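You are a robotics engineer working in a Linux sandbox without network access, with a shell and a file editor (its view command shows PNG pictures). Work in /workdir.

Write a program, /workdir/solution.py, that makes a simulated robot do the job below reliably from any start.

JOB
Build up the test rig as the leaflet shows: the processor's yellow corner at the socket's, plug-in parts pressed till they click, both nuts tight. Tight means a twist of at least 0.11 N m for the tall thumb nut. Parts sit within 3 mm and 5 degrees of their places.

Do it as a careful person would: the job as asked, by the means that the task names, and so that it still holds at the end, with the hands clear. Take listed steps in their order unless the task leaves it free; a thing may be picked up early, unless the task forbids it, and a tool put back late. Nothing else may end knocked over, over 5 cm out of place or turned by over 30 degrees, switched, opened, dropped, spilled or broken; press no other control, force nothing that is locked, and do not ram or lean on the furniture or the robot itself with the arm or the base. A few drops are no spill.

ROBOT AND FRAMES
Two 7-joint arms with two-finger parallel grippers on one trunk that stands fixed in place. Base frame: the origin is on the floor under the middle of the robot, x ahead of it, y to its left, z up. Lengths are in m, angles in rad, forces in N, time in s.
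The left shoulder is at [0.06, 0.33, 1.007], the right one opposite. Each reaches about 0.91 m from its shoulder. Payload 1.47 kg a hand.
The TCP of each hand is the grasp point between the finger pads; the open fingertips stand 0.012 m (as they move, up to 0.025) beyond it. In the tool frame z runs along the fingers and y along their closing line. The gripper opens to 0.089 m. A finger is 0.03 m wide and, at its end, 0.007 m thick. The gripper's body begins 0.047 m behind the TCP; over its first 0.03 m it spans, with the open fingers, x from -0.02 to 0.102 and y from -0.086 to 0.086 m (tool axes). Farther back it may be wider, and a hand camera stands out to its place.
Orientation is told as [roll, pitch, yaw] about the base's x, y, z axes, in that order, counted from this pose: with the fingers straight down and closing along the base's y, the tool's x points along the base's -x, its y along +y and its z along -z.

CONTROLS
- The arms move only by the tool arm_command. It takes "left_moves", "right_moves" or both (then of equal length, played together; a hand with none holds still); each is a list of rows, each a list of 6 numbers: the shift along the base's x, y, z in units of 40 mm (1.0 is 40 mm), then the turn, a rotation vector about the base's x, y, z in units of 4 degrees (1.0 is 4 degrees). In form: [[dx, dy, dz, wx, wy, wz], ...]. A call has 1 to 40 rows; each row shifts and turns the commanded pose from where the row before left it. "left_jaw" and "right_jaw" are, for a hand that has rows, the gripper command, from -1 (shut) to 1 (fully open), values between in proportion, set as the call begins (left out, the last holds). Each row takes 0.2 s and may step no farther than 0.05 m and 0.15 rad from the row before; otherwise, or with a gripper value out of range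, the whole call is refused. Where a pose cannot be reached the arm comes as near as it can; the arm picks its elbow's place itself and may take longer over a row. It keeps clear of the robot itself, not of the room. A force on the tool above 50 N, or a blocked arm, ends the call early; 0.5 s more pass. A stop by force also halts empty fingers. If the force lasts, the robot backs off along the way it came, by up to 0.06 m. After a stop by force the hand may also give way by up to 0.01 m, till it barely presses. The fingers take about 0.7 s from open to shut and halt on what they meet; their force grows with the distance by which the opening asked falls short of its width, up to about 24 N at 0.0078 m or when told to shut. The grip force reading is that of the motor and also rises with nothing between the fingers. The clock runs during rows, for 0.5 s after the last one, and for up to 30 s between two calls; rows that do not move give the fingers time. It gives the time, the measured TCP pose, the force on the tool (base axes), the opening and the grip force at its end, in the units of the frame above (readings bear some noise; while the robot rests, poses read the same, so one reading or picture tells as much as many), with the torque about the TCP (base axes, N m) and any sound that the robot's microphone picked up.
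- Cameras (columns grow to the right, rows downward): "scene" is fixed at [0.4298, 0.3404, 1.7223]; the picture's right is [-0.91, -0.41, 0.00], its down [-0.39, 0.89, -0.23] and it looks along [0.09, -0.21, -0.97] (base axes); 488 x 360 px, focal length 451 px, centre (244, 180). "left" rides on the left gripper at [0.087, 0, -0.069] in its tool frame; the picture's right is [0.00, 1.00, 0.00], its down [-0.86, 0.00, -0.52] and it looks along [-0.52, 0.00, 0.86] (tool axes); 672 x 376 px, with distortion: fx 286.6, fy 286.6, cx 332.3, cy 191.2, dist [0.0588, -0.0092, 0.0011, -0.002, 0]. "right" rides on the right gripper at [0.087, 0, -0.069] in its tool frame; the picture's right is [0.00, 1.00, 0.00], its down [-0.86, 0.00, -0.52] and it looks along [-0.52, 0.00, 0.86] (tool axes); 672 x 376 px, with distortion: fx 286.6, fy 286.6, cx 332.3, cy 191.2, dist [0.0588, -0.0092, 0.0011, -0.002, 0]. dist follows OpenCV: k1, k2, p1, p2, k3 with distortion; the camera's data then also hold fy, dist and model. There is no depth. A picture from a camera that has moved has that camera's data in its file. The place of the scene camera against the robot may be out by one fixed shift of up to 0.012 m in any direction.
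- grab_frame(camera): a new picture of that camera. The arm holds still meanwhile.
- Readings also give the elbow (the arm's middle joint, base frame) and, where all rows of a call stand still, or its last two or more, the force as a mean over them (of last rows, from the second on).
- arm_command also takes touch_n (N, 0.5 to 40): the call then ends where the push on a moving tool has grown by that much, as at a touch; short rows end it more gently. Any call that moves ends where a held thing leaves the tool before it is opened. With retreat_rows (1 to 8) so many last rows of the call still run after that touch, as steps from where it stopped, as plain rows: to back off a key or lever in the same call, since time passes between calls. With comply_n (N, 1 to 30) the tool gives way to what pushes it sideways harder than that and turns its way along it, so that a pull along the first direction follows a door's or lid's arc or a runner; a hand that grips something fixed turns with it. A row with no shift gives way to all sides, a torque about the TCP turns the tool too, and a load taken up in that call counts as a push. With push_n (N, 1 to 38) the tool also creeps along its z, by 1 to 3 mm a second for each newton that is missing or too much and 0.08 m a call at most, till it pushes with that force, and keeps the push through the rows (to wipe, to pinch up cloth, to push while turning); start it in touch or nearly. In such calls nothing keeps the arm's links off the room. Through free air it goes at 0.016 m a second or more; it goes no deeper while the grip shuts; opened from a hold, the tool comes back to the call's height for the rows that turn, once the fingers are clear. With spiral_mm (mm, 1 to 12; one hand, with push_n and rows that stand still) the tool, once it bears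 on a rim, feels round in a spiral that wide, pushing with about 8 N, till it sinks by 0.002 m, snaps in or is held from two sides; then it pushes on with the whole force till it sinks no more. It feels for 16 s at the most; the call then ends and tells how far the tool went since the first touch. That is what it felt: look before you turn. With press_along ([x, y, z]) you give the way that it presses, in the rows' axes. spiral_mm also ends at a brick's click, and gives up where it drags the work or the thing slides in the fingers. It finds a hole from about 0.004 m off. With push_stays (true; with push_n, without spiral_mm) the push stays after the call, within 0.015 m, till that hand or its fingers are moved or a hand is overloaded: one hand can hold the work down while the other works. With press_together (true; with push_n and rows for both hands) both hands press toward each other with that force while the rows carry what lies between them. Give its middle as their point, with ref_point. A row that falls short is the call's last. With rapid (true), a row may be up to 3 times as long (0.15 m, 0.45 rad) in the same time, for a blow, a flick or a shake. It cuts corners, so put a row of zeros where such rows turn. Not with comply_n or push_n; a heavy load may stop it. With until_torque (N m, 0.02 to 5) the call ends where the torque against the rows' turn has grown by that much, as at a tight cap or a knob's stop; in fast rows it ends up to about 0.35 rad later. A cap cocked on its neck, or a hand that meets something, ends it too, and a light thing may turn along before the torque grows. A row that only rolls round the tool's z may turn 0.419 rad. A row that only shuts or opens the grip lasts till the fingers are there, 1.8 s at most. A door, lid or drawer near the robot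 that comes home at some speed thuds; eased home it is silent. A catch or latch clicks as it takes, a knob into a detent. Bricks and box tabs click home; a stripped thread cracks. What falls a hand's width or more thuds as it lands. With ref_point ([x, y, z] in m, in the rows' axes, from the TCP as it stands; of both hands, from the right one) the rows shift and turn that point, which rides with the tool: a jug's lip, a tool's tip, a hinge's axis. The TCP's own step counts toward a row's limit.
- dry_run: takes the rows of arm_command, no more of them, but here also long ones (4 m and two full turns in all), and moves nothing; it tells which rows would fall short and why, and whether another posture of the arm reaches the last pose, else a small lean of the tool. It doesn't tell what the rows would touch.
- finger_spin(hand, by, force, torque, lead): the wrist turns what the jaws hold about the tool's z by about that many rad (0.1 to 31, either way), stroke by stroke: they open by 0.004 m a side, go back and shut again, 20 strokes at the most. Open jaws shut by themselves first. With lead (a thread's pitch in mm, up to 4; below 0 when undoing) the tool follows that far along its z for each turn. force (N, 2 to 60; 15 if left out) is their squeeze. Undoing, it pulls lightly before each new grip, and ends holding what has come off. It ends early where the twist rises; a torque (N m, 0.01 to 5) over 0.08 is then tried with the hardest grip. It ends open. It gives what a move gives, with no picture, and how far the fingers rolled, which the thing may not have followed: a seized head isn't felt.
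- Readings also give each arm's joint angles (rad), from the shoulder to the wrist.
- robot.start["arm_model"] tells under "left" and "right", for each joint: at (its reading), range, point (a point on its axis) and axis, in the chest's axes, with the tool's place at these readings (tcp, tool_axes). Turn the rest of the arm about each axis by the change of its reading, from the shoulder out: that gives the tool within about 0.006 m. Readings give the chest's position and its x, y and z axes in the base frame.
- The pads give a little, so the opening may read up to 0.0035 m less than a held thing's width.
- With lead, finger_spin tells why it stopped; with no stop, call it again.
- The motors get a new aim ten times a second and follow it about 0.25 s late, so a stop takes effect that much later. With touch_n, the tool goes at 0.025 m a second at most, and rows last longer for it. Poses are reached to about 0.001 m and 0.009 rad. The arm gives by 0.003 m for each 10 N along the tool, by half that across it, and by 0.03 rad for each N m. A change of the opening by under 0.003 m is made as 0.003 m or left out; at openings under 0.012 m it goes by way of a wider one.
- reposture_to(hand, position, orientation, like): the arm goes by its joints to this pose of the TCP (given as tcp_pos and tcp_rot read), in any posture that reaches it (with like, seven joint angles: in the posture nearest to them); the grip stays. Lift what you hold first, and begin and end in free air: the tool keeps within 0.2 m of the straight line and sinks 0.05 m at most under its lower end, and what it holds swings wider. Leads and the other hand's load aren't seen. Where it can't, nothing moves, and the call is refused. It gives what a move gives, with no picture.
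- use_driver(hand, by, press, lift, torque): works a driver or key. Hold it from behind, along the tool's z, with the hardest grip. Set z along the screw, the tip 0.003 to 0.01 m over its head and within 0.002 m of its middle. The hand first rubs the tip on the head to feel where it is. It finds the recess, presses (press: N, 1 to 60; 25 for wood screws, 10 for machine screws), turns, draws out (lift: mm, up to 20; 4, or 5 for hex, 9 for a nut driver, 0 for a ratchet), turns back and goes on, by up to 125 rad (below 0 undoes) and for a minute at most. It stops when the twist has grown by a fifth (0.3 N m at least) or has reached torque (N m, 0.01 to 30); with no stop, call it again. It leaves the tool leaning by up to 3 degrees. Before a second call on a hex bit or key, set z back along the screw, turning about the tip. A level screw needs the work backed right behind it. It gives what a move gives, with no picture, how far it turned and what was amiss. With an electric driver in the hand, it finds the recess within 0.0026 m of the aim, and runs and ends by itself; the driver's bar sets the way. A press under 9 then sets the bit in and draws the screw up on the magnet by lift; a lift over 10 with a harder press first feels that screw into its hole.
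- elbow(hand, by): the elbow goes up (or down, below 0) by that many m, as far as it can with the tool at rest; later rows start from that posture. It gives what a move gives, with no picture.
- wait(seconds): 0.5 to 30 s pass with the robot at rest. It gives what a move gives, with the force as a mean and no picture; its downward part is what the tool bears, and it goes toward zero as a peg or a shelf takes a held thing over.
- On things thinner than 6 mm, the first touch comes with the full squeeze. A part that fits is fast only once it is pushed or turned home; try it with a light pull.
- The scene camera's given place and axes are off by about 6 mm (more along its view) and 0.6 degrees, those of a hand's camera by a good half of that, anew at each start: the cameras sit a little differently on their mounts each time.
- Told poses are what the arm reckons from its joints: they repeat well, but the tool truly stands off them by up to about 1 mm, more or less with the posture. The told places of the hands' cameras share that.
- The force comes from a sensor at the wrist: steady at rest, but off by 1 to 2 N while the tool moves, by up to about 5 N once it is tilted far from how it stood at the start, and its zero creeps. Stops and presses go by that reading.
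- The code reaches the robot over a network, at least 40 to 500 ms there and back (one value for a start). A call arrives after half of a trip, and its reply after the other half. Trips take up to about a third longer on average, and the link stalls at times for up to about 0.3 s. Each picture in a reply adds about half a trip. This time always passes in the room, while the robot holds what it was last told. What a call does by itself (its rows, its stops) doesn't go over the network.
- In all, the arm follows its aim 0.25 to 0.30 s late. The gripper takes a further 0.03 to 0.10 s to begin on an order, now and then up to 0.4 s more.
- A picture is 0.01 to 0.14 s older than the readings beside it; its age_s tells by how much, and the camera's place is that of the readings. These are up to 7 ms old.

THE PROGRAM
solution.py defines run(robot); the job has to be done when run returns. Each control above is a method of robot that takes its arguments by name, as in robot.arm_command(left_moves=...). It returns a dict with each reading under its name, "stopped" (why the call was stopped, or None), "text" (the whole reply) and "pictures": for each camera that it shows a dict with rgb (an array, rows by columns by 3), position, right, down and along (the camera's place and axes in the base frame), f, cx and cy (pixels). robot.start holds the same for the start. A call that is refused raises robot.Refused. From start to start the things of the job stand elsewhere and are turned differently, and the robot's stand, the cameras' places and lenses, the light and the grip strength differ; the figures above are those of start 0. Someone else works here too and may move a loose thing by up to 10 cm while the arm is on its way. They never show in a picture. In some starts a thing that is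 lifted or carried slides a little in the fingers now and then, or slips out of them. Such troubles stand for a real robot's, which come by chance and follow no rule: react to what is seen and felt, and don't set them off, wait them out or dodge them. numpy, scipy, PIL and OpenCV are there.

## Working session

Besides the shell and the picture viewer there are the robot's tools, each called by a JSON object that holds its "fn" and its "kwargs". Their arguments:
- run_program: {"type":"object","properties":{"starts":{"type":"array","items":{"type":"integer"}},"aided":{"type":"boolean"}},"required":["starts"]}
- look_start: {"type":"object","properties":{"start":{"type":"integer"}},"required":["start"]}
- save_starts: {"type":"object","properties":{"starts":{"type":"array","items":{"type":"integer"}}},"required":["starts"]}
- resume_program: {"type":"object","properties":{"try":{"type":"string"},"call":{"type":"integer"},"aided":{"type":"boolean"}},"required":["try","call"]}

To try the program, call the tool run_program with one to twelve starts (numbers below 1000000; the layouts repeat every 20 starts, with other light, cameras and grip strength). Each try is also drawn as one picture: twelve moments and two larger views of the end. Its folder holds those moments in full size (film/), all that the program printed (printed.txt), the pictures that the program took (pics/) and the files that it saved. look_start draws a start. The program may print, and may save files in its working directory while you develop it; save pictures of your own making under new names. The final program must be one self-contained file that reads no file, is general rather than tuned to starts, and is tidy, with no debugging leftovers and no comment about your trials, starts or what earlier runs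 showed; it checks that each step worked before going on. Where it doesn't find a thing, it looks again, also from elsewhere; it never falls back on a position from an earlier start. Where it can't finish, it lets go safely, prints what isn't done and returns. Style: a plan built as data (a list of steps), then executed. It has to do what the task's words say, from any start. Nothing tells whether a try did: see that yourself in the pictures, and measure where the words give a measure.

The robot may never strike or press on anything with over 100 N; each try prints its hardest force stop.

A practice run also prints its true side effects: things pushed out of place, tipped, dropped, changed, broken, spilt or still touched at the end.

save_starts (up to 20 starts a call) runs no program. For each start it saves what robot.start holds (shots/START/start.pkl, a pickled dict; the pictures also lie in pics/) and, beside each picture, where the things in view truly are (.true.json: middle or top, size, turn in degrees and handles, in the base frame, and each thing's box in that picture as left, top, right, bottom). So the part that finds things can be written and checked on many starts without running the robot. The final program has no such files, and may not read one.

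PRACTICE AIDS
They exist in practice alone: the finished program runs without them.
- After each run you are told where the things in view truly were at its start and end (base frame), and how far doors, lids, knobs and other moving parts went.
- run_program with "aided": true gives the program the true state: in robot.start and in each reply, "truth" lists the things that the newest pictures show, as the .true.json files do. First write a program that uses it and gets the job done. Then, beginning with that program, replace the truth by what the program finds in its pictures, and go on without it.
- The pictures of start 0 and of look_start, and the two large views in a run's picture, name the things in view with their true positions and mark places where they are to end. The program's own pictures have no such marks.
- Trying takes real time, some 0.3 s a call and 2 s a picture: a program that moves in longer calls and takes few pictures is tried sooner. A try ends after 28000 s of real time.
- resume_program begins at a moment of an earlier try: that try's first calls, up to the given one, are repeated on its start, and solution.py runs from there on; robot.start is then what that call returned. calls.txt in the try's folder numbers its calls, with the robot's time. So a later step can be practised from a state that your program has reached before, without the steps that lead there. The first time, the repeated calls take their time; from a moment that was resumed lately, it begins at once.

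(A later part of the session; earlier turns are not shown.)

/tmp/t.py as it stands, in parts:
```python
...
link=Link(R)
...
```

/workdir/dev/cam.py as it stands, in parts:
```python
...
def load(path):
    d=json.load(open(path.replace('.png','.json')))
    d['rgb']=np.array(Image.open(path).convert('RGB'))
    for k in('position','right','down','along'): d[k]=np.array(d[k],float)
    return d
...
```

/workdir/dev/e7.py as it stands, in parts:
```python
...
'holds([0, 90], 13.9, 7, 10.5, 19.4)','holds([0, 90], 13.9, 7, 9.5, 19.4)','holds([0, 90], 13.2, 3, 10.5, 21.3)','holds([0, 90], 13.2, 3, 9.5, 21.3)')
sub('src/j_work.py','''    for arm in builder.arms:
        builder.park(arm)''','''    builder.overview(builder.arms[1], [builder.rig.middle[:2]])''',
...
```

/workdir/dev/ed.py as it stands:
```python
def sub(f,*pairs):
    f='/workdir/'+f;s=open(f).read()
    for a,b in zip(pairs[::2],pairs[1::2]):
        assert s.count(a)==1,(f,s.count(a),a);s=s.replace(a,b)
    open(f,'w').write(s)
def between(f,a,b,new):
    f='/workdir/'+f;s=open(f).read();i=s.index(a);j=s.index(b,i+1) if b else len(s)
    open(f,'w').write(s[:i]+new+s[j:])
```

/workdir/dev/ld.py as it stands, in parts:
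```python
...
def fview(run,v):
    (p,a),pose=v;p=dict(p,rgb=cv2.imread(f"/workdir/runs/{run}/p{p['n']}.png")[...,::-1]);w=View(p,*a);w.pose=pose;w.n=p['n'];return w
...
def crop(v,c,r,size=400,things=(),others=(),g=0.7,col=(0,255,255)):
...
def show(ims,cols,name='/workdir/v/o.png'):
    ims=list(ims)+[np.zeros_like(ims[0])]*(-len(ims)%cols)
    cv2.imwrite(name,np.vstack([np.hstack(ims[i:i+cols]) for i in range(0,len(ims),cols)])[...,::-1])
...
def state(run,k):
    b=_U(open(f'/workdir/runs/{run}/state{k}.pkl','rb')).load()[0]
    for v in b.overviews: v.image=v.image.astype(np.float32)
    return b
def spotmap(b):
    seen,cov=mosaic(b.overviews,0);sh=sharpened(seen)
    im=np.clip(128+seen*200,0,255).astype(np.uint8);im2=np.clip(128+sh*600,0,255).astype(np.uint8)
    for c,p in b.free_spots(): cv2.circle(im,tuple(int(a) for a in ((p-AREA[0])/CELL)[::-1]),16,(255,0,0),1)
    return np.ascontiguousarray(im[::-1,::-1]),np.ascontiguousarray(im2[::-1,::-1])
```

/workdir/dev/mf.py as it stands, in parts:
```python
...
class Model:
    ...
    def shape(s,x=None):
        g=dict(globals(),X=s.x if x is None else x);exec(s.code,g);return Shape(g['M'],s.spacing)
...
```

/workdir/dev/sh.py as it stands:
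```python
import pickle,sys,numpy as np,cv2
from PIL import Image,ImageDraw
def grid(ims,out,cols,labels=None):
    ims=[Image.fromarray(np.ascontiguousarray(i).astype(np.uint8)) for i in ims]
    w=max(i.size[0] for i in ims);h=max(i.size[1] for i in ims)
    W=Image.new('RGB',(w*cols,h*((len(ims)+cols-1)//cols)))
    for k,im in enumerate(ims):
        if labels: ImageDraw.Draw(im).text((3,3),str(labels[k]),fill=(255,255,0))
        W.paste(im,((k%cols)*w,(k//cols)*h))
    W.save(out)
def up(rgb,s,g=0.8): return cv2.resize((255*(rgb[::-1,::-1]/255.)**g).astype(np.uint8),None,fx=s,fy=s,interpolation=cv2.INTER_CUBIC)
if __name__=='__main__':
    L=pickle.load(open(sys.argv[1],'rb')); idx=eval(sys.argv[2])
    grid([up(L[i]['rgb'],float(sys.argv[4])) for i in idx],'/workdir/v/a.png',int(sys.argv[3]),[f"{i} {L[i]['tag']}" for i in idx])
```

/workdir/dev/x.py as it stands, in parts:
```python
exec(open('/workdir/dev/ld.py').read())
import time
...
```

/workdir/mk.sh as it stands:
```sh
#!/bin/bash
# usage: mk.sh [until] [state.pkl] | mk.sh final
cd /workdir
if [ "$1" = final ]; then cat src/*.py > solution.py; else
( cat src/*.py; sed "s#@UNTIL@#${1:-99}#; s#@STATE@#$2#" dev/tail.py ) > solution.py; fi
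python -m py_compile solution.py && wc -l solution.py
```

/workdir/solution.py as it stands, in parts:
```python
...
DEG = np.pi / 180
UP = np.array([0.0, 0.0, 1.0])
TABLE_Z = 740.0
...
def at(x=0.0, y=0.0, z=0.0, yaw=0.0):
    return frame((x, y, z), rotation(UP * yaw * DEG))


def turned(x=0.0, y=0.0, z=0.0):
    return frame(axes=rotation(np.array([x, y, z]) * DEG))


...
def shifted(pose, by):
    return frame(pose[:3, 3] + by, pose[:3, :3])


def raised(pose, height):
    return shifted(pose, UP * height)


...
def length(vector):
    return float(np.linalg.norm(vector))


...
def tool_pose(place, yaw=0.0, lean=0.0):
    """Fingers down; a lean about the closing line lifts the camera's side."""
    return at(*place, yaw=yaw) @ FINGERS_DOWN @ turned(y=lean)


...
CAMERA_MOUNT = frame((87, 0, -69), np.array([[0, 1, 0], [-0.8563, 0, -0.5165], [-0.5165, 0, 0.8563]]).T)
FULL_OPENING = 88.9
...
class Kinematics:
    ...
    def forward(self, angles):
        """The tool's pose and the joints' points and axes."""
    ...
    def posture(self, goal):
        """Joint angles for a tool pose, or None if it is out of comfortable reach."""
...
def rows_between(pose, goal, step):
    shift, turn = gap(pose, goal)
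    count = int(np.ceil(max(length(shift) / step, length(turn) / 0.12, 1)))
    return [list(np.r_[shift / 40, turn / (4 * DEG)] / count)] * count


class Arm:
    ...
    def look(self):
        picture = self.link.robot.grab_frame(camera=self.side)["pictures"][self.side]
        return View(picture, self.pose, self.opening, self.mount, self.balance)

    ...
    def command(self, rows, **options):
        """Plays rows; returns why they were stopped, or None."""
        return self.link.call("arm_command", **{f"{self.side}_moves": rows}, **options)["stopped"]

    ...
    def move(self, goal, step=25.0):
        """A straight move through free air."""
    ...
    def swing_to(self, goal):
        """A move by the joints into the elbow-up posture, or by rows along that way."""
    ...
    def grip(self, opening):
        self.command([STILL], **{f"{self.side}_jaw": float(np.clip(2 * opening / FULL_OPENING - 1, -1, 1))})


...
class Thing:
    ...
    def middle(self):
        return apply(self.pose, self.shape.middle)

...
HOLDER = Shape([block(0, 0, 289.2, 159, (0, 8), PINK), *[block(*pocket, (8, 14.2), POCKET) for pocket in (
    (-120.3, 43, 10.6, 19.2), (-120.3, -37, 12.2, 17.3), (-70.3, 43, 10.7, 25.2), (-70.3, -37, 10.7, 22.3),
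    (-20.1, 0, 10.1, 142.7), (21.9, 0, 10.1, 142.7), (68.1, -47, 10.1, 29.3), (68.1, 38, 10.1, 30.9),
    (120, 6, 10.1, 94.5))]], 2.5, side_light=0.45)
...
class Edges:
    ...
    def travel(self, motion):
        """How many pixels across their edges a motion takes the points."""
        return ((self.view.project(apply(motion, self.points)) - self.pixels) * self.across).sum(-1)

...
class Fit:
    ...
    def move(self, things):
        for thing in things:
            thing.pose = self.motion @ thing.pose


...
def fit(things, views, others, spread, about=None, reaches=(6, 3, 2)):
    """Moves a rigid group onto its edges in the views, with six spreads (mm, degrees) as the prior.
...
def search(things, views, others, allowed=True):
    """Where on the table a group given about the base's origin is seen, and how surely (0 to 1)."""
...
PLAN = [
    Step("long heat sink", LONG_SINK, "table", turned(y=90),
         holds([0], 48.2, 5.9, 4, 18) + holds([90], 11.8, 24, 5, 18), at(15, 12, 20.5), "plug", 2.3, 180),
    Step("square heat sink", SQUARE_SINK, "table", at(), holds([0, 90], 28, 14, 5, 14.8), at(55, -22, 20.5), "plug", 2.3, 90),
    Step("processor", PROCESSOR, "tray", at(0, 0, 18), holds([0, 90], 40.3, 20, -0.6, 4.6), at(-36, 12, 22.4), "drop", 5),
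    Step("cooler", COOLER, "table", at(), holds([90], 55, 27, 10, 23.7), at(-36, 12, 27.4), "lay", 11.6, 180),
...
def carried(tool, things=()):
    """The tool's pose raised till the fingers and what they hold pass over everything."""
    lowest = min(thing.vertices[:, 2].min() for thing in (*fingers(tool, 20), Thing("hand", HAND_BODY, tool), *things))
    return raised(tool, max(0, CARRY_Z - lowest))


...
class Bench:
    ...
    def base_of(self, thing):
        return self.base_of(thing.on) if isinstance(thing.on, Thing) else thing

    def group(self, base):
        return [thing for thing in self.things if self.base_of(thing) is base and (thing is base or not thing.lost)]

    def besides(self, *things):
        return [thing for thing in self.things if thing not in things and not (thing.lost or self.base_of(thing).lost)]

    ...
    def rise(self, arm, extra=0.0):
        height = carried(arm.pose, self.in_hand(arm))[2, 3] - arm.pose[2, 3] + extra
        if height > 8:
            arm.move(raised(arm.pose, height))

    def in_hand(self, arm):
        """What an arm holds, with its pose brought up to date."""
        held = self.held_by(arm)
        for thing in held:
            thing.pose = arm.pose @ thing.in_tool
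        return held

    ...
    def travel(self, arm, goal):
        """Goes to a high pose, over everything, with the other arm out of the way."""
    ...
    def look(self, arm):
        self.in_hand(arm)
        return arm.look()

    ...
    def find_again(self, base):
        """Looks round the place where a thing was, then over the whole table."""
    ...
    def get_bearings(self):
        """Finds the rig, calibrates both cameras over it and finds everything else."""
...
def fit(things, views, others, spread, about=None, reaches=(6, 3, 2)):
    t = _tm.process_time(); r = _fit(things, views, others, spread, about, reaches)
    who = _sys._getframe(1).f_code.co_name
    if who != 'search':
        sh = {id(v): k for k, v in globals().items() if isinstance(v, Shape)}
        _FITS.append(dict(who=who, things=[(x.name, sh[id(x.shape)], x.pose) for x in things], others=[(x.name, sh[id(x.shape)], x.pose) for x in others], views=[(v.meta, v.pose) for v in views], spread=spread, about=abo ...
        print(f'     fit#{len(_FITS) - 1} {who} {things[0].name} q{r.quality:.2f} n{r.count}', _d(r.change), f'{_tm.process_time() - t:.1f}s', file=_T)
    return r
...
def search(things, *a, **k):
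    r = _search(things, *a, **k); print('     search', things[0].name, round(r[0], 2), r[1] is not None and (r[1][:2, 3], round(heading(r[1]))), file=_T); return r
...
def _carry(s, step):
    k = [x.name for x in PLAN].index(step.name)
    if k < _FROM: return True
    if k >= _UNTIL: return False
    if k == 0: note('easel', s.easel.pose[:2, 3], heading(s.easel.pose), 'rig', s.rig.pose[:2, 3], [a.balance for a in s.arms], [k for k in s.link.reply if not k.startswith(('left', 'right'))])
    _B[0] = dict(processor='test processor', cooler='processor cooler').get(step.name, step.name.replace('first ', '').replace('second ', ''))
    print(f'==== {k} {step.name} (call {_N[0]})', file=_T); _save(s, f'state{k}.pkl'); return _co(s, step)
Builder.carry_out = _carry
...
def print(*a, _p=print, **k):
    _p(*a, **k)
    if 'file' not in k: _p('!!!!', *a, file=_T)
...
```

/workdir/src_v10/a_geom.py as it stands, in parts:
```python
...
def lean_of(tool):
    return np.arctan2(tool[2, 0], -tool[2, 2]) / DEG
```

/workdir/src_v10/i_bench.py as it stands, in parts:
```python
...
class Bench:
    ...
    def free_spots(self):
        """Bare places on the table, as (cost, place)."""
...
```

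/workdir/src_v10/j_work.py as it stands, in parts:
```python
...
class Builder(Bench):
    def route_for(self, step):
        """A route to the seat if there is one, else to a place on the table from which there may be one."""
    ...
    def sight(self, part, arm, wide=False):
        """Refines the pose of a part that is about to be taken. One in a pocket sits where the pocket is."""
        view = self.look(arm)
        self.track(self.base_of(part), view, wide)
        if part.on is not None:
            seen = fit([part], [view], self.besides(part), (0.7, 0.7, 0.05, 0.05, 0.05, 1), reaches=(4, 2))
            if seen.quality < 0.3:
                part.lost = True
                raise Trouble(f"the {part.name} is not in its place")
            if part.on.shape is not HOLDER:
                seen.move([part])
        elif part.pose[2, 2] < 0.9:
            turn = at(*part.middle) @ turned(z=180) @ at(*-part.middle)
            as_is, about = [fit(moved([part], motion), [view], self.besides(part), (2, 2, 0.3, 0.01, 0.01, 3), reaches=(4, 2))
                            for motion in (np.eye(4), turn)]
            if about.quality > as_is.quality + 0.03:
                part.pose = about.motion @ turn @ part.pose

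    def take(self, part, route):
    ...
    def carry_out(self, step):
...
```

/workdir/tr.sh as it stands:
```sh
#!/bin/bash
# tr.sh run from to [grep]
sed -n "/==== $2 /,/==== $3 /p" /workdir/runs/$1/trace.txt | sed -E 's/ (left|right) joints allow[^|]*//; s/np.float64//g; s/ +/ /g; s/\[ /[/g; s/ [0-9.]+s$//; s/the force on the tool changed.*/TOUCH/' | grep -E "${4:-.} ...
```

```bash
cd /workdir && cat > dev/collect.py <<'E'

# ======== dev: collect pictures of dropped parts
import re as _re
def views_round(b, arm, place):
    views = []
    way = place - arm.kinematics.shoulder[:2]
    for yaw in (90, 180, 270, 0):
        poses = [carried(tool_pose((*(place - back * way / length(way)), TABLE_Z), yaw)) for back in (0, 40, 80, 120)]
        for pose in [pose for pose in poses if arm.kinematics.posture(pose) is not None][:1]:
            b.travel(arm, pose)
            views.append(b.look(arm))
    return views
def _keep(v): return (v.meta, v.pose)
def _run(robot):
    b = Builder(robot); b.get_bearings()
    seed = int(abs(b.rig.pose[0, 3] * 1000)); rng = np.random.default_rng(seed)
    m = _re.search(r'start(\d+)', _os.getcwd()); kind = int(m.group(1)) % 2 if m else int(b.rig.pose[0, 3] > 500)
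    print('cwd', _os.getcwd(), kind)
    sh = {id(v): k for k, v in globals().items() if isinstance(v, Shape)}
    cases = []
    for k, step in enumerate(PLAN):
        part = b.parts[step.name]
        if kind and k in (0, 1, 2, 3, 7):
            if not b.carry_out(step): print('failed', step.name)
            if not isinstance(part.on, Arm) and not part.lost: continue
        print(f'==== {k} {step.name} (call {_N[0]})', file=_T)
        route = None
        for _ in range(3):
            try:
                if b.base_of(part).lost: b.find_again(b.base_of(part))
                route = b.route_for(step); b.take(part, route); break
            except Trouble as t: print(step.name, t); route = None
        if route is None: continue
        arm = route.arm; other = b.arms[1 - b.arms.index(arm)]
        case = dict(step=k, air=[], in_tool=part.in_tool, side=arm.side)
        source = part.pose
        try:
            if not kind and k not in (5, 8):
                for roll in (0, 180):
                    goal = at(430, 0, 1020) @ turned(x=-90 * arm.outward) @ tool_pose((0, 0, 0), roll)
                    b.travel(arm, goal); b.in_hand(arm)
                    for elev in (0, 55):
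                        tool = turned(x=-(90 - elev) * other.outward) @ tool_pose((0, 0, 0), -90 * other.outward)
                        tool = max((tool, tool @ turned(z=180)), key=lambda t: t[2, 0] - 0.01 * t[1, 0] * other.outward)
                        cam = tool @ CAMERA_MOUNT
                        ray = cam[:3, 2] - 0.2 * cam[:3, 1]
                        tool = shifted(tool, part.middle - (150 + length(part.shape.high - part.shape.low) * 0.45) * ray - cam[:3, 3])
                        if elev == 0:
                            other.grip(FULL_OPENING); other.swing_to(shifted(tool, (0, 90 * other.outward, 0))); other.move(tool)
                        else: other.move(tool)
                        case['air'].append((_keep(other.look()), arm.pose, arm.opening))
                    other.move(shifted(other.pose, (0, 100 * other.outward, 30)))
            start = carried(source @ route.grip, [Thing('p', part.shape, source)])
            end = carried(route.target @ route.grip, [Thing('p', part.shape, route.target)])
            f = rng.choice([0, rng.uniform(0.1, 1)], p=[0.3, 0.7] if kind else [0.6, 0.4])
            mid = arm.kinematics.forward(arm.kinematics.posture(start) * (1 - f) + f * arm.kinematics.posture(end))[0]
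            mid = raised(mid, start[2, 3] - mid[2, 3])
            b.travel(arm, mid)
            if f == 0: arm.move(raised(mid, -rng.uniform(20, 60)))
            way = (end[:3, 3] - start[:3, 3]) if f else UP
            rows = rows_between(arm.pose, shifted(arm.pose, 40 * way / length(way)), 10)
            arm.command(rows, **{f'{arm.side}_jaw': float(np.clip(2 * (route.hold.width + 25) / FULL_OPENING - 1, -1, 1))}); arm.aim = arm.pose
        except Trouble as t:
            print('trouble', step.name, t); arm.grip(60); arm.aim = arm.pose; other.aim = other.pose
        b.in_hand(arm); case['last'] = part.pose; part.on, part.lost = None, True
        try:
            b.rise(arm); arm.grip(20)
            views = views_round(b, arm, part.middle[:2])
            name = dict(processor='test processor', cooler='processor cooler').get(step.name, step.name.replace('first ', '').replace('second ', ''))
            truth = b.link.reply.get('truth', [])
            mine = [t for t in truth if name in t['name']]
            case['truth'] = truth; case['views'] = [_keep(v) for v in views]
            case['things'] = [(x.name, sh[id(x.shape)], x.pose) for x in b.besides()]
            print('dropped', step.name, part.middle.round(), [(t['centre'], t.get('yaw'), t.get('tilt')) for t in mine], file=_T)
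        except Trouble as t: print('trouble 2', t)
        cases.append(case); _pk.dump(cases, open('cases.pkl', 'wb'))
E
python - <<'E'
import sys;sys.path.insert(0,'/workdir/dev')
from ed import *
sub('src/j_work.py','(0.7, 0.7, 0.05, 0.05, 0.05, 1), reaches=(4, 2))\n            if seen.quality < 0.3:','(0.7, 0.7, 0.05, 1.5, 1.5, 1), part.pose, reaches=(5, 3, 2))\n            if seen.quality < 0.3:')
sub('src/j_work.py','''            if part.on.shape is not HOLDER:
                seen.move([part])''','''            if part.on.shape is not HOLDER:
                part.pose = part.pose @ at(*seen.change[:2], 0, seen.change[5] / DEG)''')
E
./mk.sh && cat dev/collect.py >> solution.py && python -m py_compile solution.py && grep -n "^def _run\|_run = run" solution.py; grep -B3 -A3 "not in its place" runs/010_start6/trace.txt | cut -c1-160 | head -20
```

```text
1518 solution.py
1505:_run = run; _FROM = 0; _UNTIL = int('99'); _STATE = ''
1532:def _run(robot):
504 pic right ([0.665, 0.094, 0.788], -91.0, 3)
     fit#201 track holder q0.63 n1130 [-0.04  0.7  -1.21  0.04 -0.07  0.05] 0.2s
     fit#202 sight flash drive q0.09 n57 [ 0.    0.02  0.    0.   -0.    0.04] 0.0s
!!!! flash drive: the flash drive is not in its place
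!!!! not done: flash drive
505 1237s repo r  [ 562.6  -91.5 1036.3] F [ 1.  -0.8  0.3] w 18.7 
506 pic right ([0.665, 0.094, 0.788], -91.0, 3)
```

```bash
cd /workdir && python - <<'E'
import sys;sys.path.insert(0,'/workdir/dev')
from ed import *
sub('src/j_work.py','''            seen = fit([part], [view], self.besides(part), (0.7, 0.7, 0.05, 1.5, 1.5, 1), part.pose, reaches=(5, 3, 2))
''','''            tilt = 2 if part.on.shape is HOLDER else 0.05
            seen = fit([part], [view], self.besides(part), (0.7, 0.7, 0.05, tilt, tilt, 1), part.pose, reaches=(7, 4, 2))
''','''                part.pose = part.pose @ at(*seen.change[:2], 0, seen.change[5] / DEG)''','''                seen.move([part])''')
E
./mk.sh && cat dev/collect.py >> solution.py && python -m py_compile solution.py
```

```text
1519 solution.py
```

{"fn": "run_program", "kwargs": {"starts": [0,1,2,7], "aided": true}}

```text
start 0: the program ran to its end; ended at 1480 s after 754 calls; force stops 0; side effects: none; picture: runs/011_start0/film.png
truly, at the start (base frame, m): test rig middle [0.565, 0.115, 0.76], turned -90.0 degrees; test processor middle [0.426, -0.039, 0.76], turned -91.0 degrees; processor cooler middle [0.551, -0.09, 0.752], turned 20.0 degrees; memory module middle [0.545, 0.324, 0.765], turned 178.0 degrees; memory module middle [0.587, 0.322, 0.765], turned 178.0 degrees; graphics card middle [0.679, 0.319, 0.783], turned -92.0 degrees; network card middle [0.628, 0.355, 0.778], turned -92.0 degrees; flash drive middle [0.63, 0.274, 0.788], turned -92.0 degrees; round beeper middle [0.446, 0.37, 0.758], turned -92.0 degrees; start module middle [0.443, 0.29, 0.759], turned -92.0 degrees; code display middle [0.494, 0.369, 0.765], turned -92.0 degrees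; clock module middle [0.492, 0.289, 0.765], turned -92.0 degrees; square heat sink middle [0.412, 0.15, 0.747], turned -100.0 degrees; long heat sink middle [0.746, -0.027, 0.746], turned 117.0 degrees; tall thumb nut middle [0.405, -0.09, 0.764], turned 89.0 degrees; tall thumb nut middle [0.442, -0.126, 0.764], turned 89.0 degrees
truly, at the end (base frame, m): test rig middle [0.565, 0.115, 0.76], turned -90.0 degrees; test processor middle [0.487, 0.085, 0.769], turned -91.0 degrees; processor cooler middle [0.56, -0.084, 0.752], turned 15.0 degrees; memory module middle [0.542, 0.324, 0.765], turned 178.0 degrees; memory module middle [0.584, 0.322, 0.765], turned 178.0 degrees; graphics card middle [0.66, 0.127, 0.797], turned -90.0 degrees; network card middle [0.581, 0.188, 0.768], turned -146.0 degrees; flash drive middle [0.627, 0.275, 0.788], turned -92.0 degrees; round beeper middle [0.47, 0.233, 0.747], turned 179.0 degrees; start module middle [0.361, 0.071, 0.747], turned -58.0 degrees; code display middle [0.481, 0.355, 0.755], turned -85.0 degrees; clock module middle [0.472, 0.289, 0.753], turned -94.0 degrees; square heat sink middle [0.41, 0.15, 0.747], turned -103.0 degrees; long heat sink middle [0.744, -0.028, 0.746], turned 114.0 degrees; tall thumb nut middle [0.432, -0.074, 0.756], turned -53.0 degrees; tall thumb nut middle [0.439, -0.148, 0.753], turned 146.0 degrees
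cwd /workdir/runs/011_start0 0
solution.py:1517: UserWarning: Gimbal lock detected. Setting third angle to zero since it is not possible to uniquely determine all angles.
  try: _run(ROBOT)
trouble first thumb nut stopped in row 3 (left hand): the held thing left the tool; the commanded pose is now the measured one
cpu 90

start 1: the program ran to its end; ended at 875 s after 481 calls; force stops 0; side effects: none; picture: runs/011_start1/film.png
truly, at the start (base frame, m): test rig middle [0.465, -0.035, 0.76], turned -90.0 degrees; test processor middle [0.31, -0.186, 0.76], turned -92.0 degrees; processor cooler middle [0.407, -0.24, 0.752], turned 102.0 degrees; memory module middle [0.433, 0.181, 0.765], turned -177.0 degrees; memory module middle [0.475, 0.183, 0.765], turned -177.0 degrees; graphics card middle [0.568, 0.187, 0.783], turned -87.0 degrees; network card middle [0.514, 0.218, 0.778], turned -87.0 degrees; flash drive middle [0.522, 0.138, 0.788], turned -87.0 degrees; round beeper middle [0.332, 0.22, 0.758], turned -87.0 degrees; start module middle [0.335, 0.14, 0.759], turned -87.0 degrees; code display middle [0.379, 0.222, 0.765], turned -87.0 degrees; clock module middle [0.383, 0.142, 0.765], turned -87.0 degrees; square heat sink middle [0.498, -0.213, 0.747], turned 92.0 degrees; long heat sink middle [0.629, -0.093, 0.746], turned 45.0 degrees; tall thumb nut middle [0.288, -0.236, 0.764], turned 88.0 degrees; tall thumb nut middle [0.324, -0.273, 0.764], turned 88.0 degrees
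truly, at the end (base frame, m): test rig middle [0.465, -0.035, 0.76], turned -90.0 degrees; processor cooler middle [0.43, -0.022, 0.779], turned -90.0 degrees; memory module middle [0.461, 0.179, 0.755], turned 3.0 degrees; memory module middle [0.435, -0.097, 0.778], turned -90.0 degrees; graphics card middle [0.539, 0.19, 0.773], turned -87.0 degrees; network card middle [0.51, 0.219, 0.778], turned -87.0 degrees; flash drive middle [0.579, 0.05, 0.759], turned -90.0 degrees; square heat sink middle [0.52, -0.057, 0.767], turned 90.0 degrees; long heat sink middle [0.48, -0.023, 0.769], turned 90.0 degrees; tall thumb nut middle [0.363, -0.228, 0.756], turned 101.0 degrees; cooler fan middle [0.408, -0.014, 0.797], turned -80.0 degrees; card holder middle [0.45, 0.182, 0.748], turned -87.0 degrees; test rig leaflet middle [0.778, -0.076, 0.873], turned -88.0 degrees; processor holder middle [0.308, -0.224, 0.749], turned -92.0 degrees; server lid middle [0.6, 0.385, 0.754], turned 0.0 degrees; front panel middle [0.712, 0.385, 0.803], turned -90.0 degrees
cwd /workdir/runs/011_start1 1
long heat sink: the long heat sink is not where it was
beeper the beeper did not come up as planned
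network card the fingers met something on the way to the network card
network card the fingers met something on the way to the network card
network card the fingers met something on the way to the network card
cpu 128

start 2: the program ran to its end; ended at 1290 s after 691 calls; force stops 0; side effects: rig nut1 on the floor; picture: runs/011_start2/film.png
truly, at the start (base frame, m): test rig middle [0.459, 0.067, 0.76], turned -87.0 degrees; test processor middle [0.307, -0.102, 0.76], turned -86.0 degrees; processor cooler middle [0.497, -0.118, 0.752], turned -115.0 degrees; memory module middle [0.462, 0.286, 0.765], turned -180.0 degrees; memory module middle [0.504, 0.286, 0.765], turned -180.0 degrees; graphics card middle [0.597, 0.286, 0.783], turned -90.0 degrees; network card middle [0.545, 0.32, 0.778], turned -90.0 degrees; flash drive middle [0.55, 0.239, 0.788], turned -90.0 degrees; round beeper middle [0.362, 0.328, 0.758], turned -90.0 degrees; start module middle [0.363, 0.248, 0.759], turned -90.0 degrees; code display middle [0.41, 0.328, 0.765], turned -90.0 degrees; clock module middle [0.411, 0.248, 0.765], turned -90.0 degrees; square heat sink middle [0.639, 0.026, 0.747], turned 44.0 degrees; long heat sink middle [0.694, -0.142, 0.746], turned 102.0 degrees; tall thumb nut middle [0.291, -0.154, 0.764], turned 94.0 degrees; tall thumb nut middle [0.332, -0.187, 0.764], turned 94.0 degrees
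truly, at the end (base frame, m): test rig middle [0.459, 0.067, 0.76], turned -87.0 degrees; test processor middle [0.389, 0.064, 0.765], turned -5.0 degrees; processor cooler middle [0.499, -0.12, 0.752], turned -113.0 degrees; memory module middle [0.479, 0.286, 0.753], turned 0.0 degrees; memory module middle [0.504, 0.286, 0.765], turned -180.0 degrees; graphics card middle [0.58, 0.198, 0.761], turned -80.0 degrees; network card middle [0.511, 0.341, 0.778], turned -152.0 degrees; flash drive middle [0.618, 0.246, 0.757], turned 135.0 degrees; round beeper middle [0.384, 0.335, 0.758], turned -87.0 degrees; start module middle [0.374, 0.249, 0.757], turned -87.0 degrees; code display middle [0.404, 0.323, 0.757], turned -90.0 degrees; clock module middle [0.402, 0.247, 0.753], turned -79.0 degrees; long heat sink middle [0.694, -0.142, 0.746], turned 102.0 degrees; tall thumb nut middle [0.138, -0.168, 0.062], turned -122.0 degrees; tall thumb nut middle [0.16, -0.462, 0.008], turned 86.0 degrees; cooler fan middle [0.623, -0.083, 0.746], turned -179.0 degrees
cwd /workdir/runs/011_start2 0
long heat sink there is no way to take the long heat sink
long heat sink there is no way to take the long heat sink
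long heat sink there is no way to take the long heat sink
solution.py:1517: UserWarning: Gimbal lock detected. Setting third angle to zero since it is not possible to uniquely determine all angles.
  try: _run(ROBOT)
cpu 97

start 7: the program ran to its end; ended at 725 s after 461 calls; force stops 0; side effects: rig nut1 on the floor; picture: runs/011_start7/film.png
truly, at the start (base frame, m): test rig middle [0.587, 0.063, 0.76], turned -90.0 degrees; test processor middle [0.458, -0.098, 0.76], turned -82.0 degrees; processor cooler middle [0.584, -0.136, 0.752], turned -84.0 degrees; memory module middle [0.633, 0.282, 0.765], turned -174.0 degrees; memory module middle [0.675, 0.286, 0.765], turned -174.0 degrees; graphics card middle [0.767, 0.296, 0.783], turned -84.0 degrees; network card middle [0.711, 0.324, 0.778], turned -84.0 degrees; flash drive middle [0.724, 0.244, 0.788], turned -84.0 degrees; round beeper middle [0.529, 0.314, 0.758], turned -84.0 degrees; start module middle [0.537, 0.235, 0.759], turned -84.0 degrees; code display middle [0.576, 0.319, 0.765], turned -84.0 degrees; clock module middle [0.585, 0.24, 0.765], turned -84.0 degrees; square heat sink middle [0.789, -0.042, 0.747], turned 94.0 degrees; long heat sink middle [0.733, -0.155, 0.746], turned 5.0 degrees; tall thumb nut middle [0.445, -0.152, 0.764], turned 98.0 degrees; tall thumb nut middle [0.487, -0.182, 0.764], turned 97.0 degrees
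truly, at the end (base frame, m): test rig middle [0.587, 0.063, 0.76], turned -90.0 degrees; processor cooler middle [0.551, 0.075, 0.779], turned -90.0 degrees; memory module middle [0.613, 0.115, 0.776], turned -139.0 degrees; memory module middle [0.559, -0.07, 0.748], turned 107.0 degrees; graphics card middle [0.742, 0.174, 0.756], turned -106.0 degrees; network card middle [0.595, 0.27, 0.755], turned -133.0 degrees; flash drive middle [0.718, 0.066, 0.742], turned -180.0 degrees; round beeper middle [0.477, 0.23, 0.747], turned -87.0 degrees; start module middle [0.519, 0.206, 0.759], turned 91.0 degrees; code display middle [0.432, 0.226, 0.743], turned -108.0 degrees; clock module middle [0.415, 0.057, 0.743], turned 122.0 degrees; square heat sink middle [0.642, 0.041, 0.767], turned 91.0 degrees; long heat sink middle [0.602, 0.075, 0.769], turned -90.0 degrees; tall thumb nut middle [0.513, 0.0, 0.783], turned 145.0 degrees; tall thumb nut middle [-0.47, -0.427, 0.008], turned 14.0 degrees; cooler fan middle [0.608, -0.04, 0.764], turned -25.0 degrees
cwd /workdir/runs/011_start7 1
first memory module: the left arm fell short
first memory module: the left arm fell short
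first memory module: the left arm fell short
first memory module: the left arm fell short
first memory module: the left arm fell short
first memory module: the first memory module is not in its seat
failed first memory module
cpu 111
```

```bash
cd /workdir; ./tr.sh 011_start7 7 8 '.' 170 | grep -v 'fit#' | head -48; echo; sed -n 1,200p runs/011_start2/trace.txt | grep -E 'search|route|easel|====|!!!!' | head -20
```

```text
==== 7 first memory module (call 224)
 route ('left', (0.7), 'w', 5.7, 'lean', 0, 0, 'yaw', 96, -180, 19.7, 13.7, array([557.33, 1.14, 760.84]))
225 357s repo r [329.9 -479.9 999.9] F [-0.6 0.4 -0.5] w 20.3 
226 361s repo l [674.8 286.9 875.2] F [-0.1 0. -0.5] w 14.7 
227 362s arm_ l {'left_jaw': -0.56} [674.7 287. 875.3] F [-0.2 0.2 -0.4] w 20.0 
228 pic left ([0.633, 0.282, 0.765], -174.0, 0) ([0.675, 0.286, 0.765], -174.0, 0)
229 364s arm_ l [673.9 286.7 820.6] F [0.1 0.2 0. ] w 20.0 
230 pic left ([0.633, 0.282, 0.765], -174.0, 0) ([0.675, 0.286, 0.765], -174.0, 0)
231 367s arm_ l [675.1 287.1 810.3] F [-0.1 0. -0.5] w 20.0 
232 pic left ([0.633, 0.282, 0.765], -174.0, 0) ([0.675, 0.286, 0.765], -174.0, 0)
233 369s arm_ l {'touch_n': 3.0} [675. 286.4 785.6] F [0.2 0.3 -0.2] w 20.0 
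234 370s arm_ l {'left_jaw': -1.0} [675.2 286.4 785.6] F [0.5 0.2 -0.2] w 6.4 
 * closed [-0.63 -0.04 0. ] [-0.13 0.01 -0.05] [0.3 -0.1 0. ] [-0.02 -0.03 0.04]
235 372s arm_ l [674.7 286.4 794.9] F [-0.2 0.1 -0.8] w 6.4 
 * lifted [-0.4 -0.2 -0.6]
236 374s arm_ l [674.7 286.7 889.7] F [0.1 0.2 -0.9] w 6.4 
237 377s repo l [556.9 0.8 888.7] F [0.2 -0.1 -0.7] w 6.4 
238 pic left ([0.633, 0.282, 0.765], -174.0, 0) ([0.557, 0.001, 0.868], -90.0, 1)
239 379s arm_ l [558.8 -1.3 836. ] F [-1.8 0.4 8.7] w 6.4 
240 380s arm_ l [561.2 -0.8 833.9] F [0.3 0.7 13.8] w 6.4 
!!!! first memory module: the left arm fell short
241 381s arm_ l [556.5 0.8 877.6] F [0. -0.4 -0.8] w 6.4 
242 382s arm_ l [562.1 -1.1 888.4] F [-0.2 0. -0.9] w 6.4 
243 383s repo l [557.3 -0.3 889. ] F [0.3 -0.3 -1. ] w 6.4 
244 pic left ([0.633, 0.282, 0.765], -174.0, 0) ([0.557, 0.0, 0.869], -90.0, 4)
245 385s arm_ l [560.3 -0.6 833.7] F [0.4 0.2 5.6] w 6.4 
246 386s arm_ l [559.1 -0.5 834.1] F [1. 0.5 10.7] w 6.4 
!!!! first memory module: the left arm fell short
247 388s arm_ l [555. 0.8 879.8] F [0.1 -0.1 -0.8] w 6.4 
248 389s arm_ l [559.6 -0.1 888.3] F [-0.1 0.1 -0.9] w 6.4 
249 390s repo l [558.3 -0.1 888.6] F [-0.1 0.1 -0.8] w 6.4 
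250 pic left ([0.633, 0.282, 0.765], -174.0, 0) ([0.558, 0.0, 0.869], -90.0, 4)
251 392s arm_ l [558.8 -0.8 833.7] F [0.6 0.5 5.2] w 6.4 
252 393s arm_ l [559.1 -1.5 833.5] F [0.5 0.6 10.1] w 6.4 
!!!! first memory module: the left arm fell short
253 394s arm_ l [556.4 0.3 880.7] F [-0.3 0.2 -1. ] w 6.4 
254 396s arm_ l [559.3 -1.7 889.3] F [-0.2 -0.3 -0.8] w 6.4 
255 396s repo l [558.1 -0.3 888.5] F [-0.3 0.2 -1.1] w 6.4 
256 pic left ([0.633, 0.282, 0.765], -174.0, 0) ([0.558, 0.0, 0.87], -90.0, 5)
257 399s arm_ l [559.1 -0.6 833.6] F [0.5 -0.1 5. ] w 6.4 
258 400s arm_ l [559.4 -1. 833.4] F [1.4 0.6 9.9] w 6.4 
!!!! first memory module: the left arm fell short
259 401s arm_ l [555.8 -0.4 880.5] F [-0.2 0.1 -1.1] w 6.4 
260 402s arm_ l [560.2 -0.5 888.7] F [-0.2 -0.2 -1. ] w 6.4 
261 403s repo l [558.2 0.4 888.1] F [-0.1 -0.1 -1.1] w 6.4 
262 pic left ([0.633, 0.282, 0.765], -174.0, 0) ([0.558, 0.001, 0.869], -90.0, 5)
263 406s arm_ l [558.9 -1.2 833.5] F [0.6 0.1 5.2] w 6.4 
264 406s arm_ l [559.2 -1. 833.4] F [1.2 -0.2 8.6] w 6.4 

     search rig 0.21 (array([458.39,  66.68]), 3)
     search tray 0.72 (array([ 308.25, -139.27]), 5)
     search holder 0.82 (array([481.47, 285.07]), 0)
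     search long heat sink 0.66 (array([ 691.69, -139.85]), 15)
     search square heat sink 0.41 (array([637.5 ,  24.59]), 134)
     search cooler 0.63 (array([ 496.17, -118.09]), 155)
     search fan 0.94 (array([624.  , -84.12]), -89)
!!!! cwd /workdir/runs/011_start2 0
==== 0 long heat sink (call 38)
     route None 0.0s
     route None 0.1s
     route None 1.2s
!!!! long heat sink there is no way to take the long heat sink
     route None 0.0s
     route None 0.1s
     route None 1.1s
!!!! long heat sink there is no way to take the long heat sink
     route None 0.0s
     route None 0.1s
     route None 1.1s
```

```bash
cd /workdir && cat > dev/x.py <<'E'
exec(open('/workdir/dev/ld.py').read())
ims=[]
for r in ('008_start2','010_start18'):
    b=state(r,0)
    print(b.free_spots())
    for k in (0,):
        step=PLAN[k];print(b.parts[step.name].middle)
        try: ro=b.route_for(step);print(ro.arm.side,ro.cost,ro.target[:3,3],lean_of(b.parts[step.name].pose@ro.grip),lean_of(ro.target@ro.grip))
        except Trouble as t: print(t)
    ims+=spotmap(b)
show(ims,2)
E
cd dev && python x.py; ../tr.sh 010_start18 0 1 . 150 | grep -v fit# | head -40
```

```text
[(np.float64(1.9130276890897853), array([636., 152.])), (np.float64(2.178857550330917), array([294., 174.])), (np.float64(2.4736979845632066), array([292., 238.])), (np.float64(2.7581351113871557), array([422., 458.])), (np.float64(2.7670705326267915), array([292., 298.])), (np.float64(2.8140288047125095), array([362., 460.]))]
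[ 693.31 -142.46  745.9 ]
right 6.960894590670498 [631.11 144.45 745.9 ] 25.000098340686247 24.999999999999993
[(np.float64(1.381158178769752), array([542., -86.])), (np.float64(1.4729900957179582), array([416., -76.])), (np.float64(1.7846240335427517), array([632., 120.])), (np.float64(1.8050515510383491), array([648., -96.])), (np.float64(2.0448768760021423), array([ 408., -186.])), (np.float64(2.080353254383472), array([294., -22.]))]
[636.48  39.82 745.9 ]
left 2.893476855648797 [545.54 -94.27 745.9 ] 4.578923400493477e-05 3.5143427743938094e-15
==== 0 long heat sink (call 42)
 route None
 route None
 route ('left', (2.9), 'w', 48.2, 'lean', 0, 0, 'yaw', 23, 113, 62.2, 56.2, array([545.54, -94.27, 745.9 ]))
43 106s repo r [329.7 -479.9 999.6] F [-0.4 0.4 -0.1] w 19.8 
44 111s repo l [638.6 39.8 875.1] F [0.1 0. 0.3] w 19.8 
45 113s arm_ l {'left_jaw': 0.4} [638.7 40.7 874.9] F [0. 0.1 0.1] w 62.1 
46 pic left ([0.638, 0.041, 0.746], 113.0, 90)
47 115s arm_ l [640.5 42.7 792.7] F [-0.3 0.2 0.2] w 62.1 
48 pic left ([0.638, 0.041, 0.746], 113.0, 90)
49 117s arm_ l [640.4 42.6 781.6] F [0.1 -0.2 0.3] w 62.1 
50 pic left ([0.638, 0.041, 0.746], 113.0, 90)
51 120s arm_ l {'touch_n': 3.0} [640.2 41.9 764.6] F [0.1 -0.1 0. ] w 62.1 
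52 122s arm_ l {'left_jaw': -1.0} [640.4 41.9 765.5] F [-0.3 0.3 2.4] w 48.0 
 * closed [-0.24 -0.28 0.67] [-0.29 0.11 0.18] [-0.4 0.4 2.4] [-0.01 0.02 0. ]
53 123s arm_ l [639.9 42.2 774.9] F [-0.2 0. 0. ] w 48.0 
 * lifted [-0.3 0.1 0. ]
54 125s arm_ l [639.9 42.1 875.9] F [0. -0.2 -0.1] w 48.0 
55 128s repo l [541.4 -84.7 876. ] F [0. 0. 0.] w 48.0 
56 130s arm_ l [541.1 -84.3 789. ] F [-0.1 -0.1 0.3] w 48.0 
57 132s arm_ l {'touch_n': 3.0} [541.1 -84.1 769.3] F [0.3 -0.1 -0.1] w 48.0 
58 134s arm_ l {'touch_n': 2} [541.4 -84.2 765.6] F [0.1 -0.3 0.7] w 48.0 stopped in row 6 (left hand): TOUCH
59 135s arm_ l {'left_jaw': 0.26} [541.4 -84.2 765.5] F [-0.1 -0.2 0.4] w 56.0 
60 137s arm_ l [541.6 -83.6 811.3] F [0. 0. 0.] w 56.0 
 route None
 route ('right', (11.8), 'w', 48.2, 'lean', 45, -25, 'yaw', 113, 180, 62.2, 56.2, array([419.08, -76. , 742.02]))
61 139s arm_ l [541.4 -84.1 876. ] F [0.1 -0.2 0.4] w 56.0 
62 142s repo l [329.8 480.6 1000.1] F [0.1 -0.1 0. ] w 56.0 
63 146s repo r [537.3 -75.7 877.1] F [-0.1 0.6 -0.2] w 19.8 
64 148s arm_ r {'right_jaw': 0.4} [537.6 -74.9 877.3] F [0. 0.7 -0.1] w 62.4 
65 pic right ([0.542, -0.086, 0.746], -157.0, 90)
66 150s arm_ r [536.6 -75.1 794.1] F [-0.3 0.3 -0.4] w 62.4 
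67 pic right ([0.542, -0.086, 0.746], -157.0, 90)
68 152s arm_ r [537. -75.8 782.1] F [-0.5 0.3 -0.3] w 62.4 
69 pic right ([0.542, -0.086, 0.746], -157.0, 90)
70 154s arm_ r {'touch_n': 3.0} [537.1 -75.4 767.3] F [-0.1 0.5 -0.1] w 62.4 
71 156s arm_ r {'right_jaw': -1.0} [536.8 -75.6 767.1] F [-0.2 0.7 0. ] w 48.0 
 * closed [0.05 0.12 0.78] [-0.12 -0.04 -0.29] [-0.1 0.2 0.1] [-0.04 0. 0.01]
72 158s arm_ r [536.9 -75.6 775.8] F [-0.4 0.4 -0.6] w 48.0 
 * lifted [-0.3 -0.1 -0.5]
```

View /workdir/v/o.png

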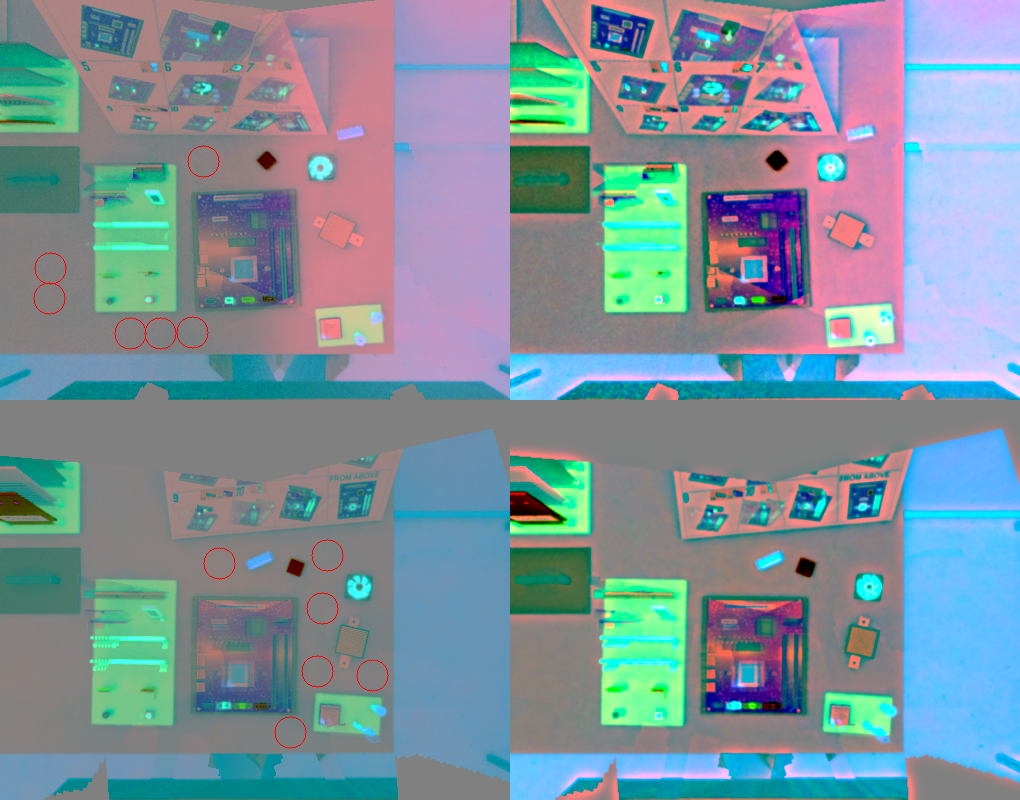

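```bash
cd /workdir && cat >> dev/ld.py <<'E'
def cases(run): return pickle.load(open(f'/workdir/runs/{run}/cases.pkl','rb'))
E
cat > dev/x.py <<'E'
exec(open('/workdir/dev/ld.py').read())
import sys
ims=[]
run=sys.argv[1]
for c in cases(run):
    if c['step'] not in eval(sys.argv[2]): continue
    st=PLAN[c['step']]
    for v,tool,op in c['air']:
        v=fview(run,v);t=Thing('p',st.shape,tool@c['in_tool'])
        ims.append(crop(v,t.middle,length(st.shape.high-st.shape.low)*0.55+4,280))
show(ims,4)
E
cd dev && python x.py 011_start0 '(0,1,2,3,6)'
```

```text
(no output)
```

View /workdir/v/o.png

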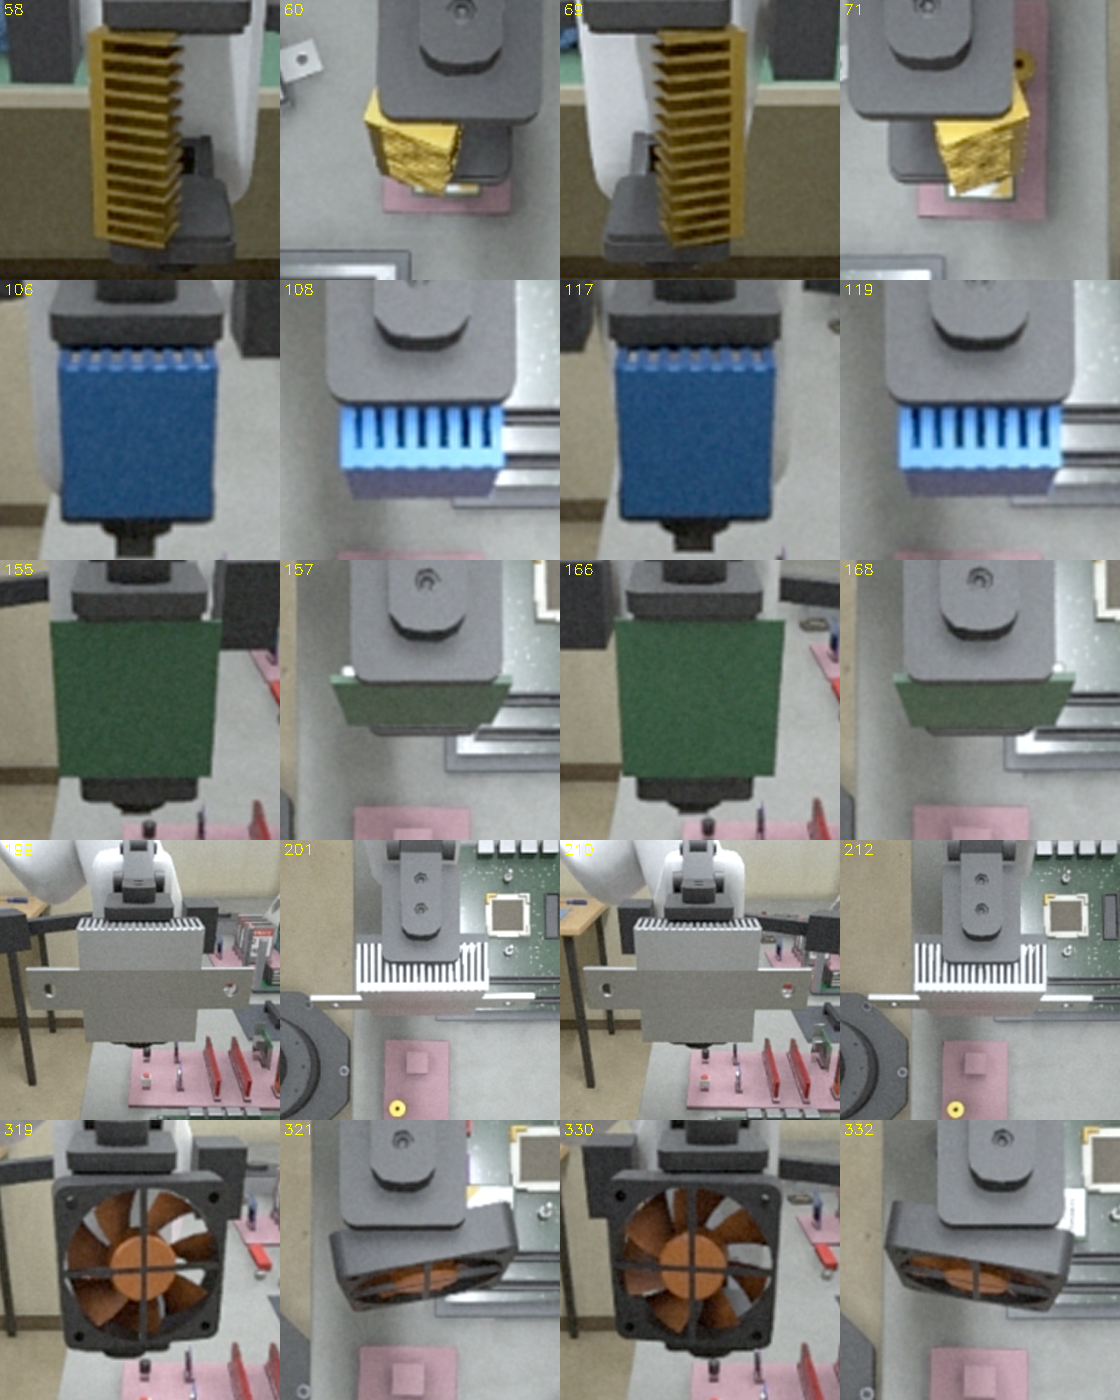

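```bash
cd /workdir/dev && sed -i 's/+4,280))/+4,230))/; s/show(ims,4)/show(ims,8 if len(ims)>20 else 4)/' x.py && sed -i 's/,230))/,200))/' x.py && python x.py 011_start2 '(4,7,9,10,11,12,13,14,15)'
```

```text
(no output)
```

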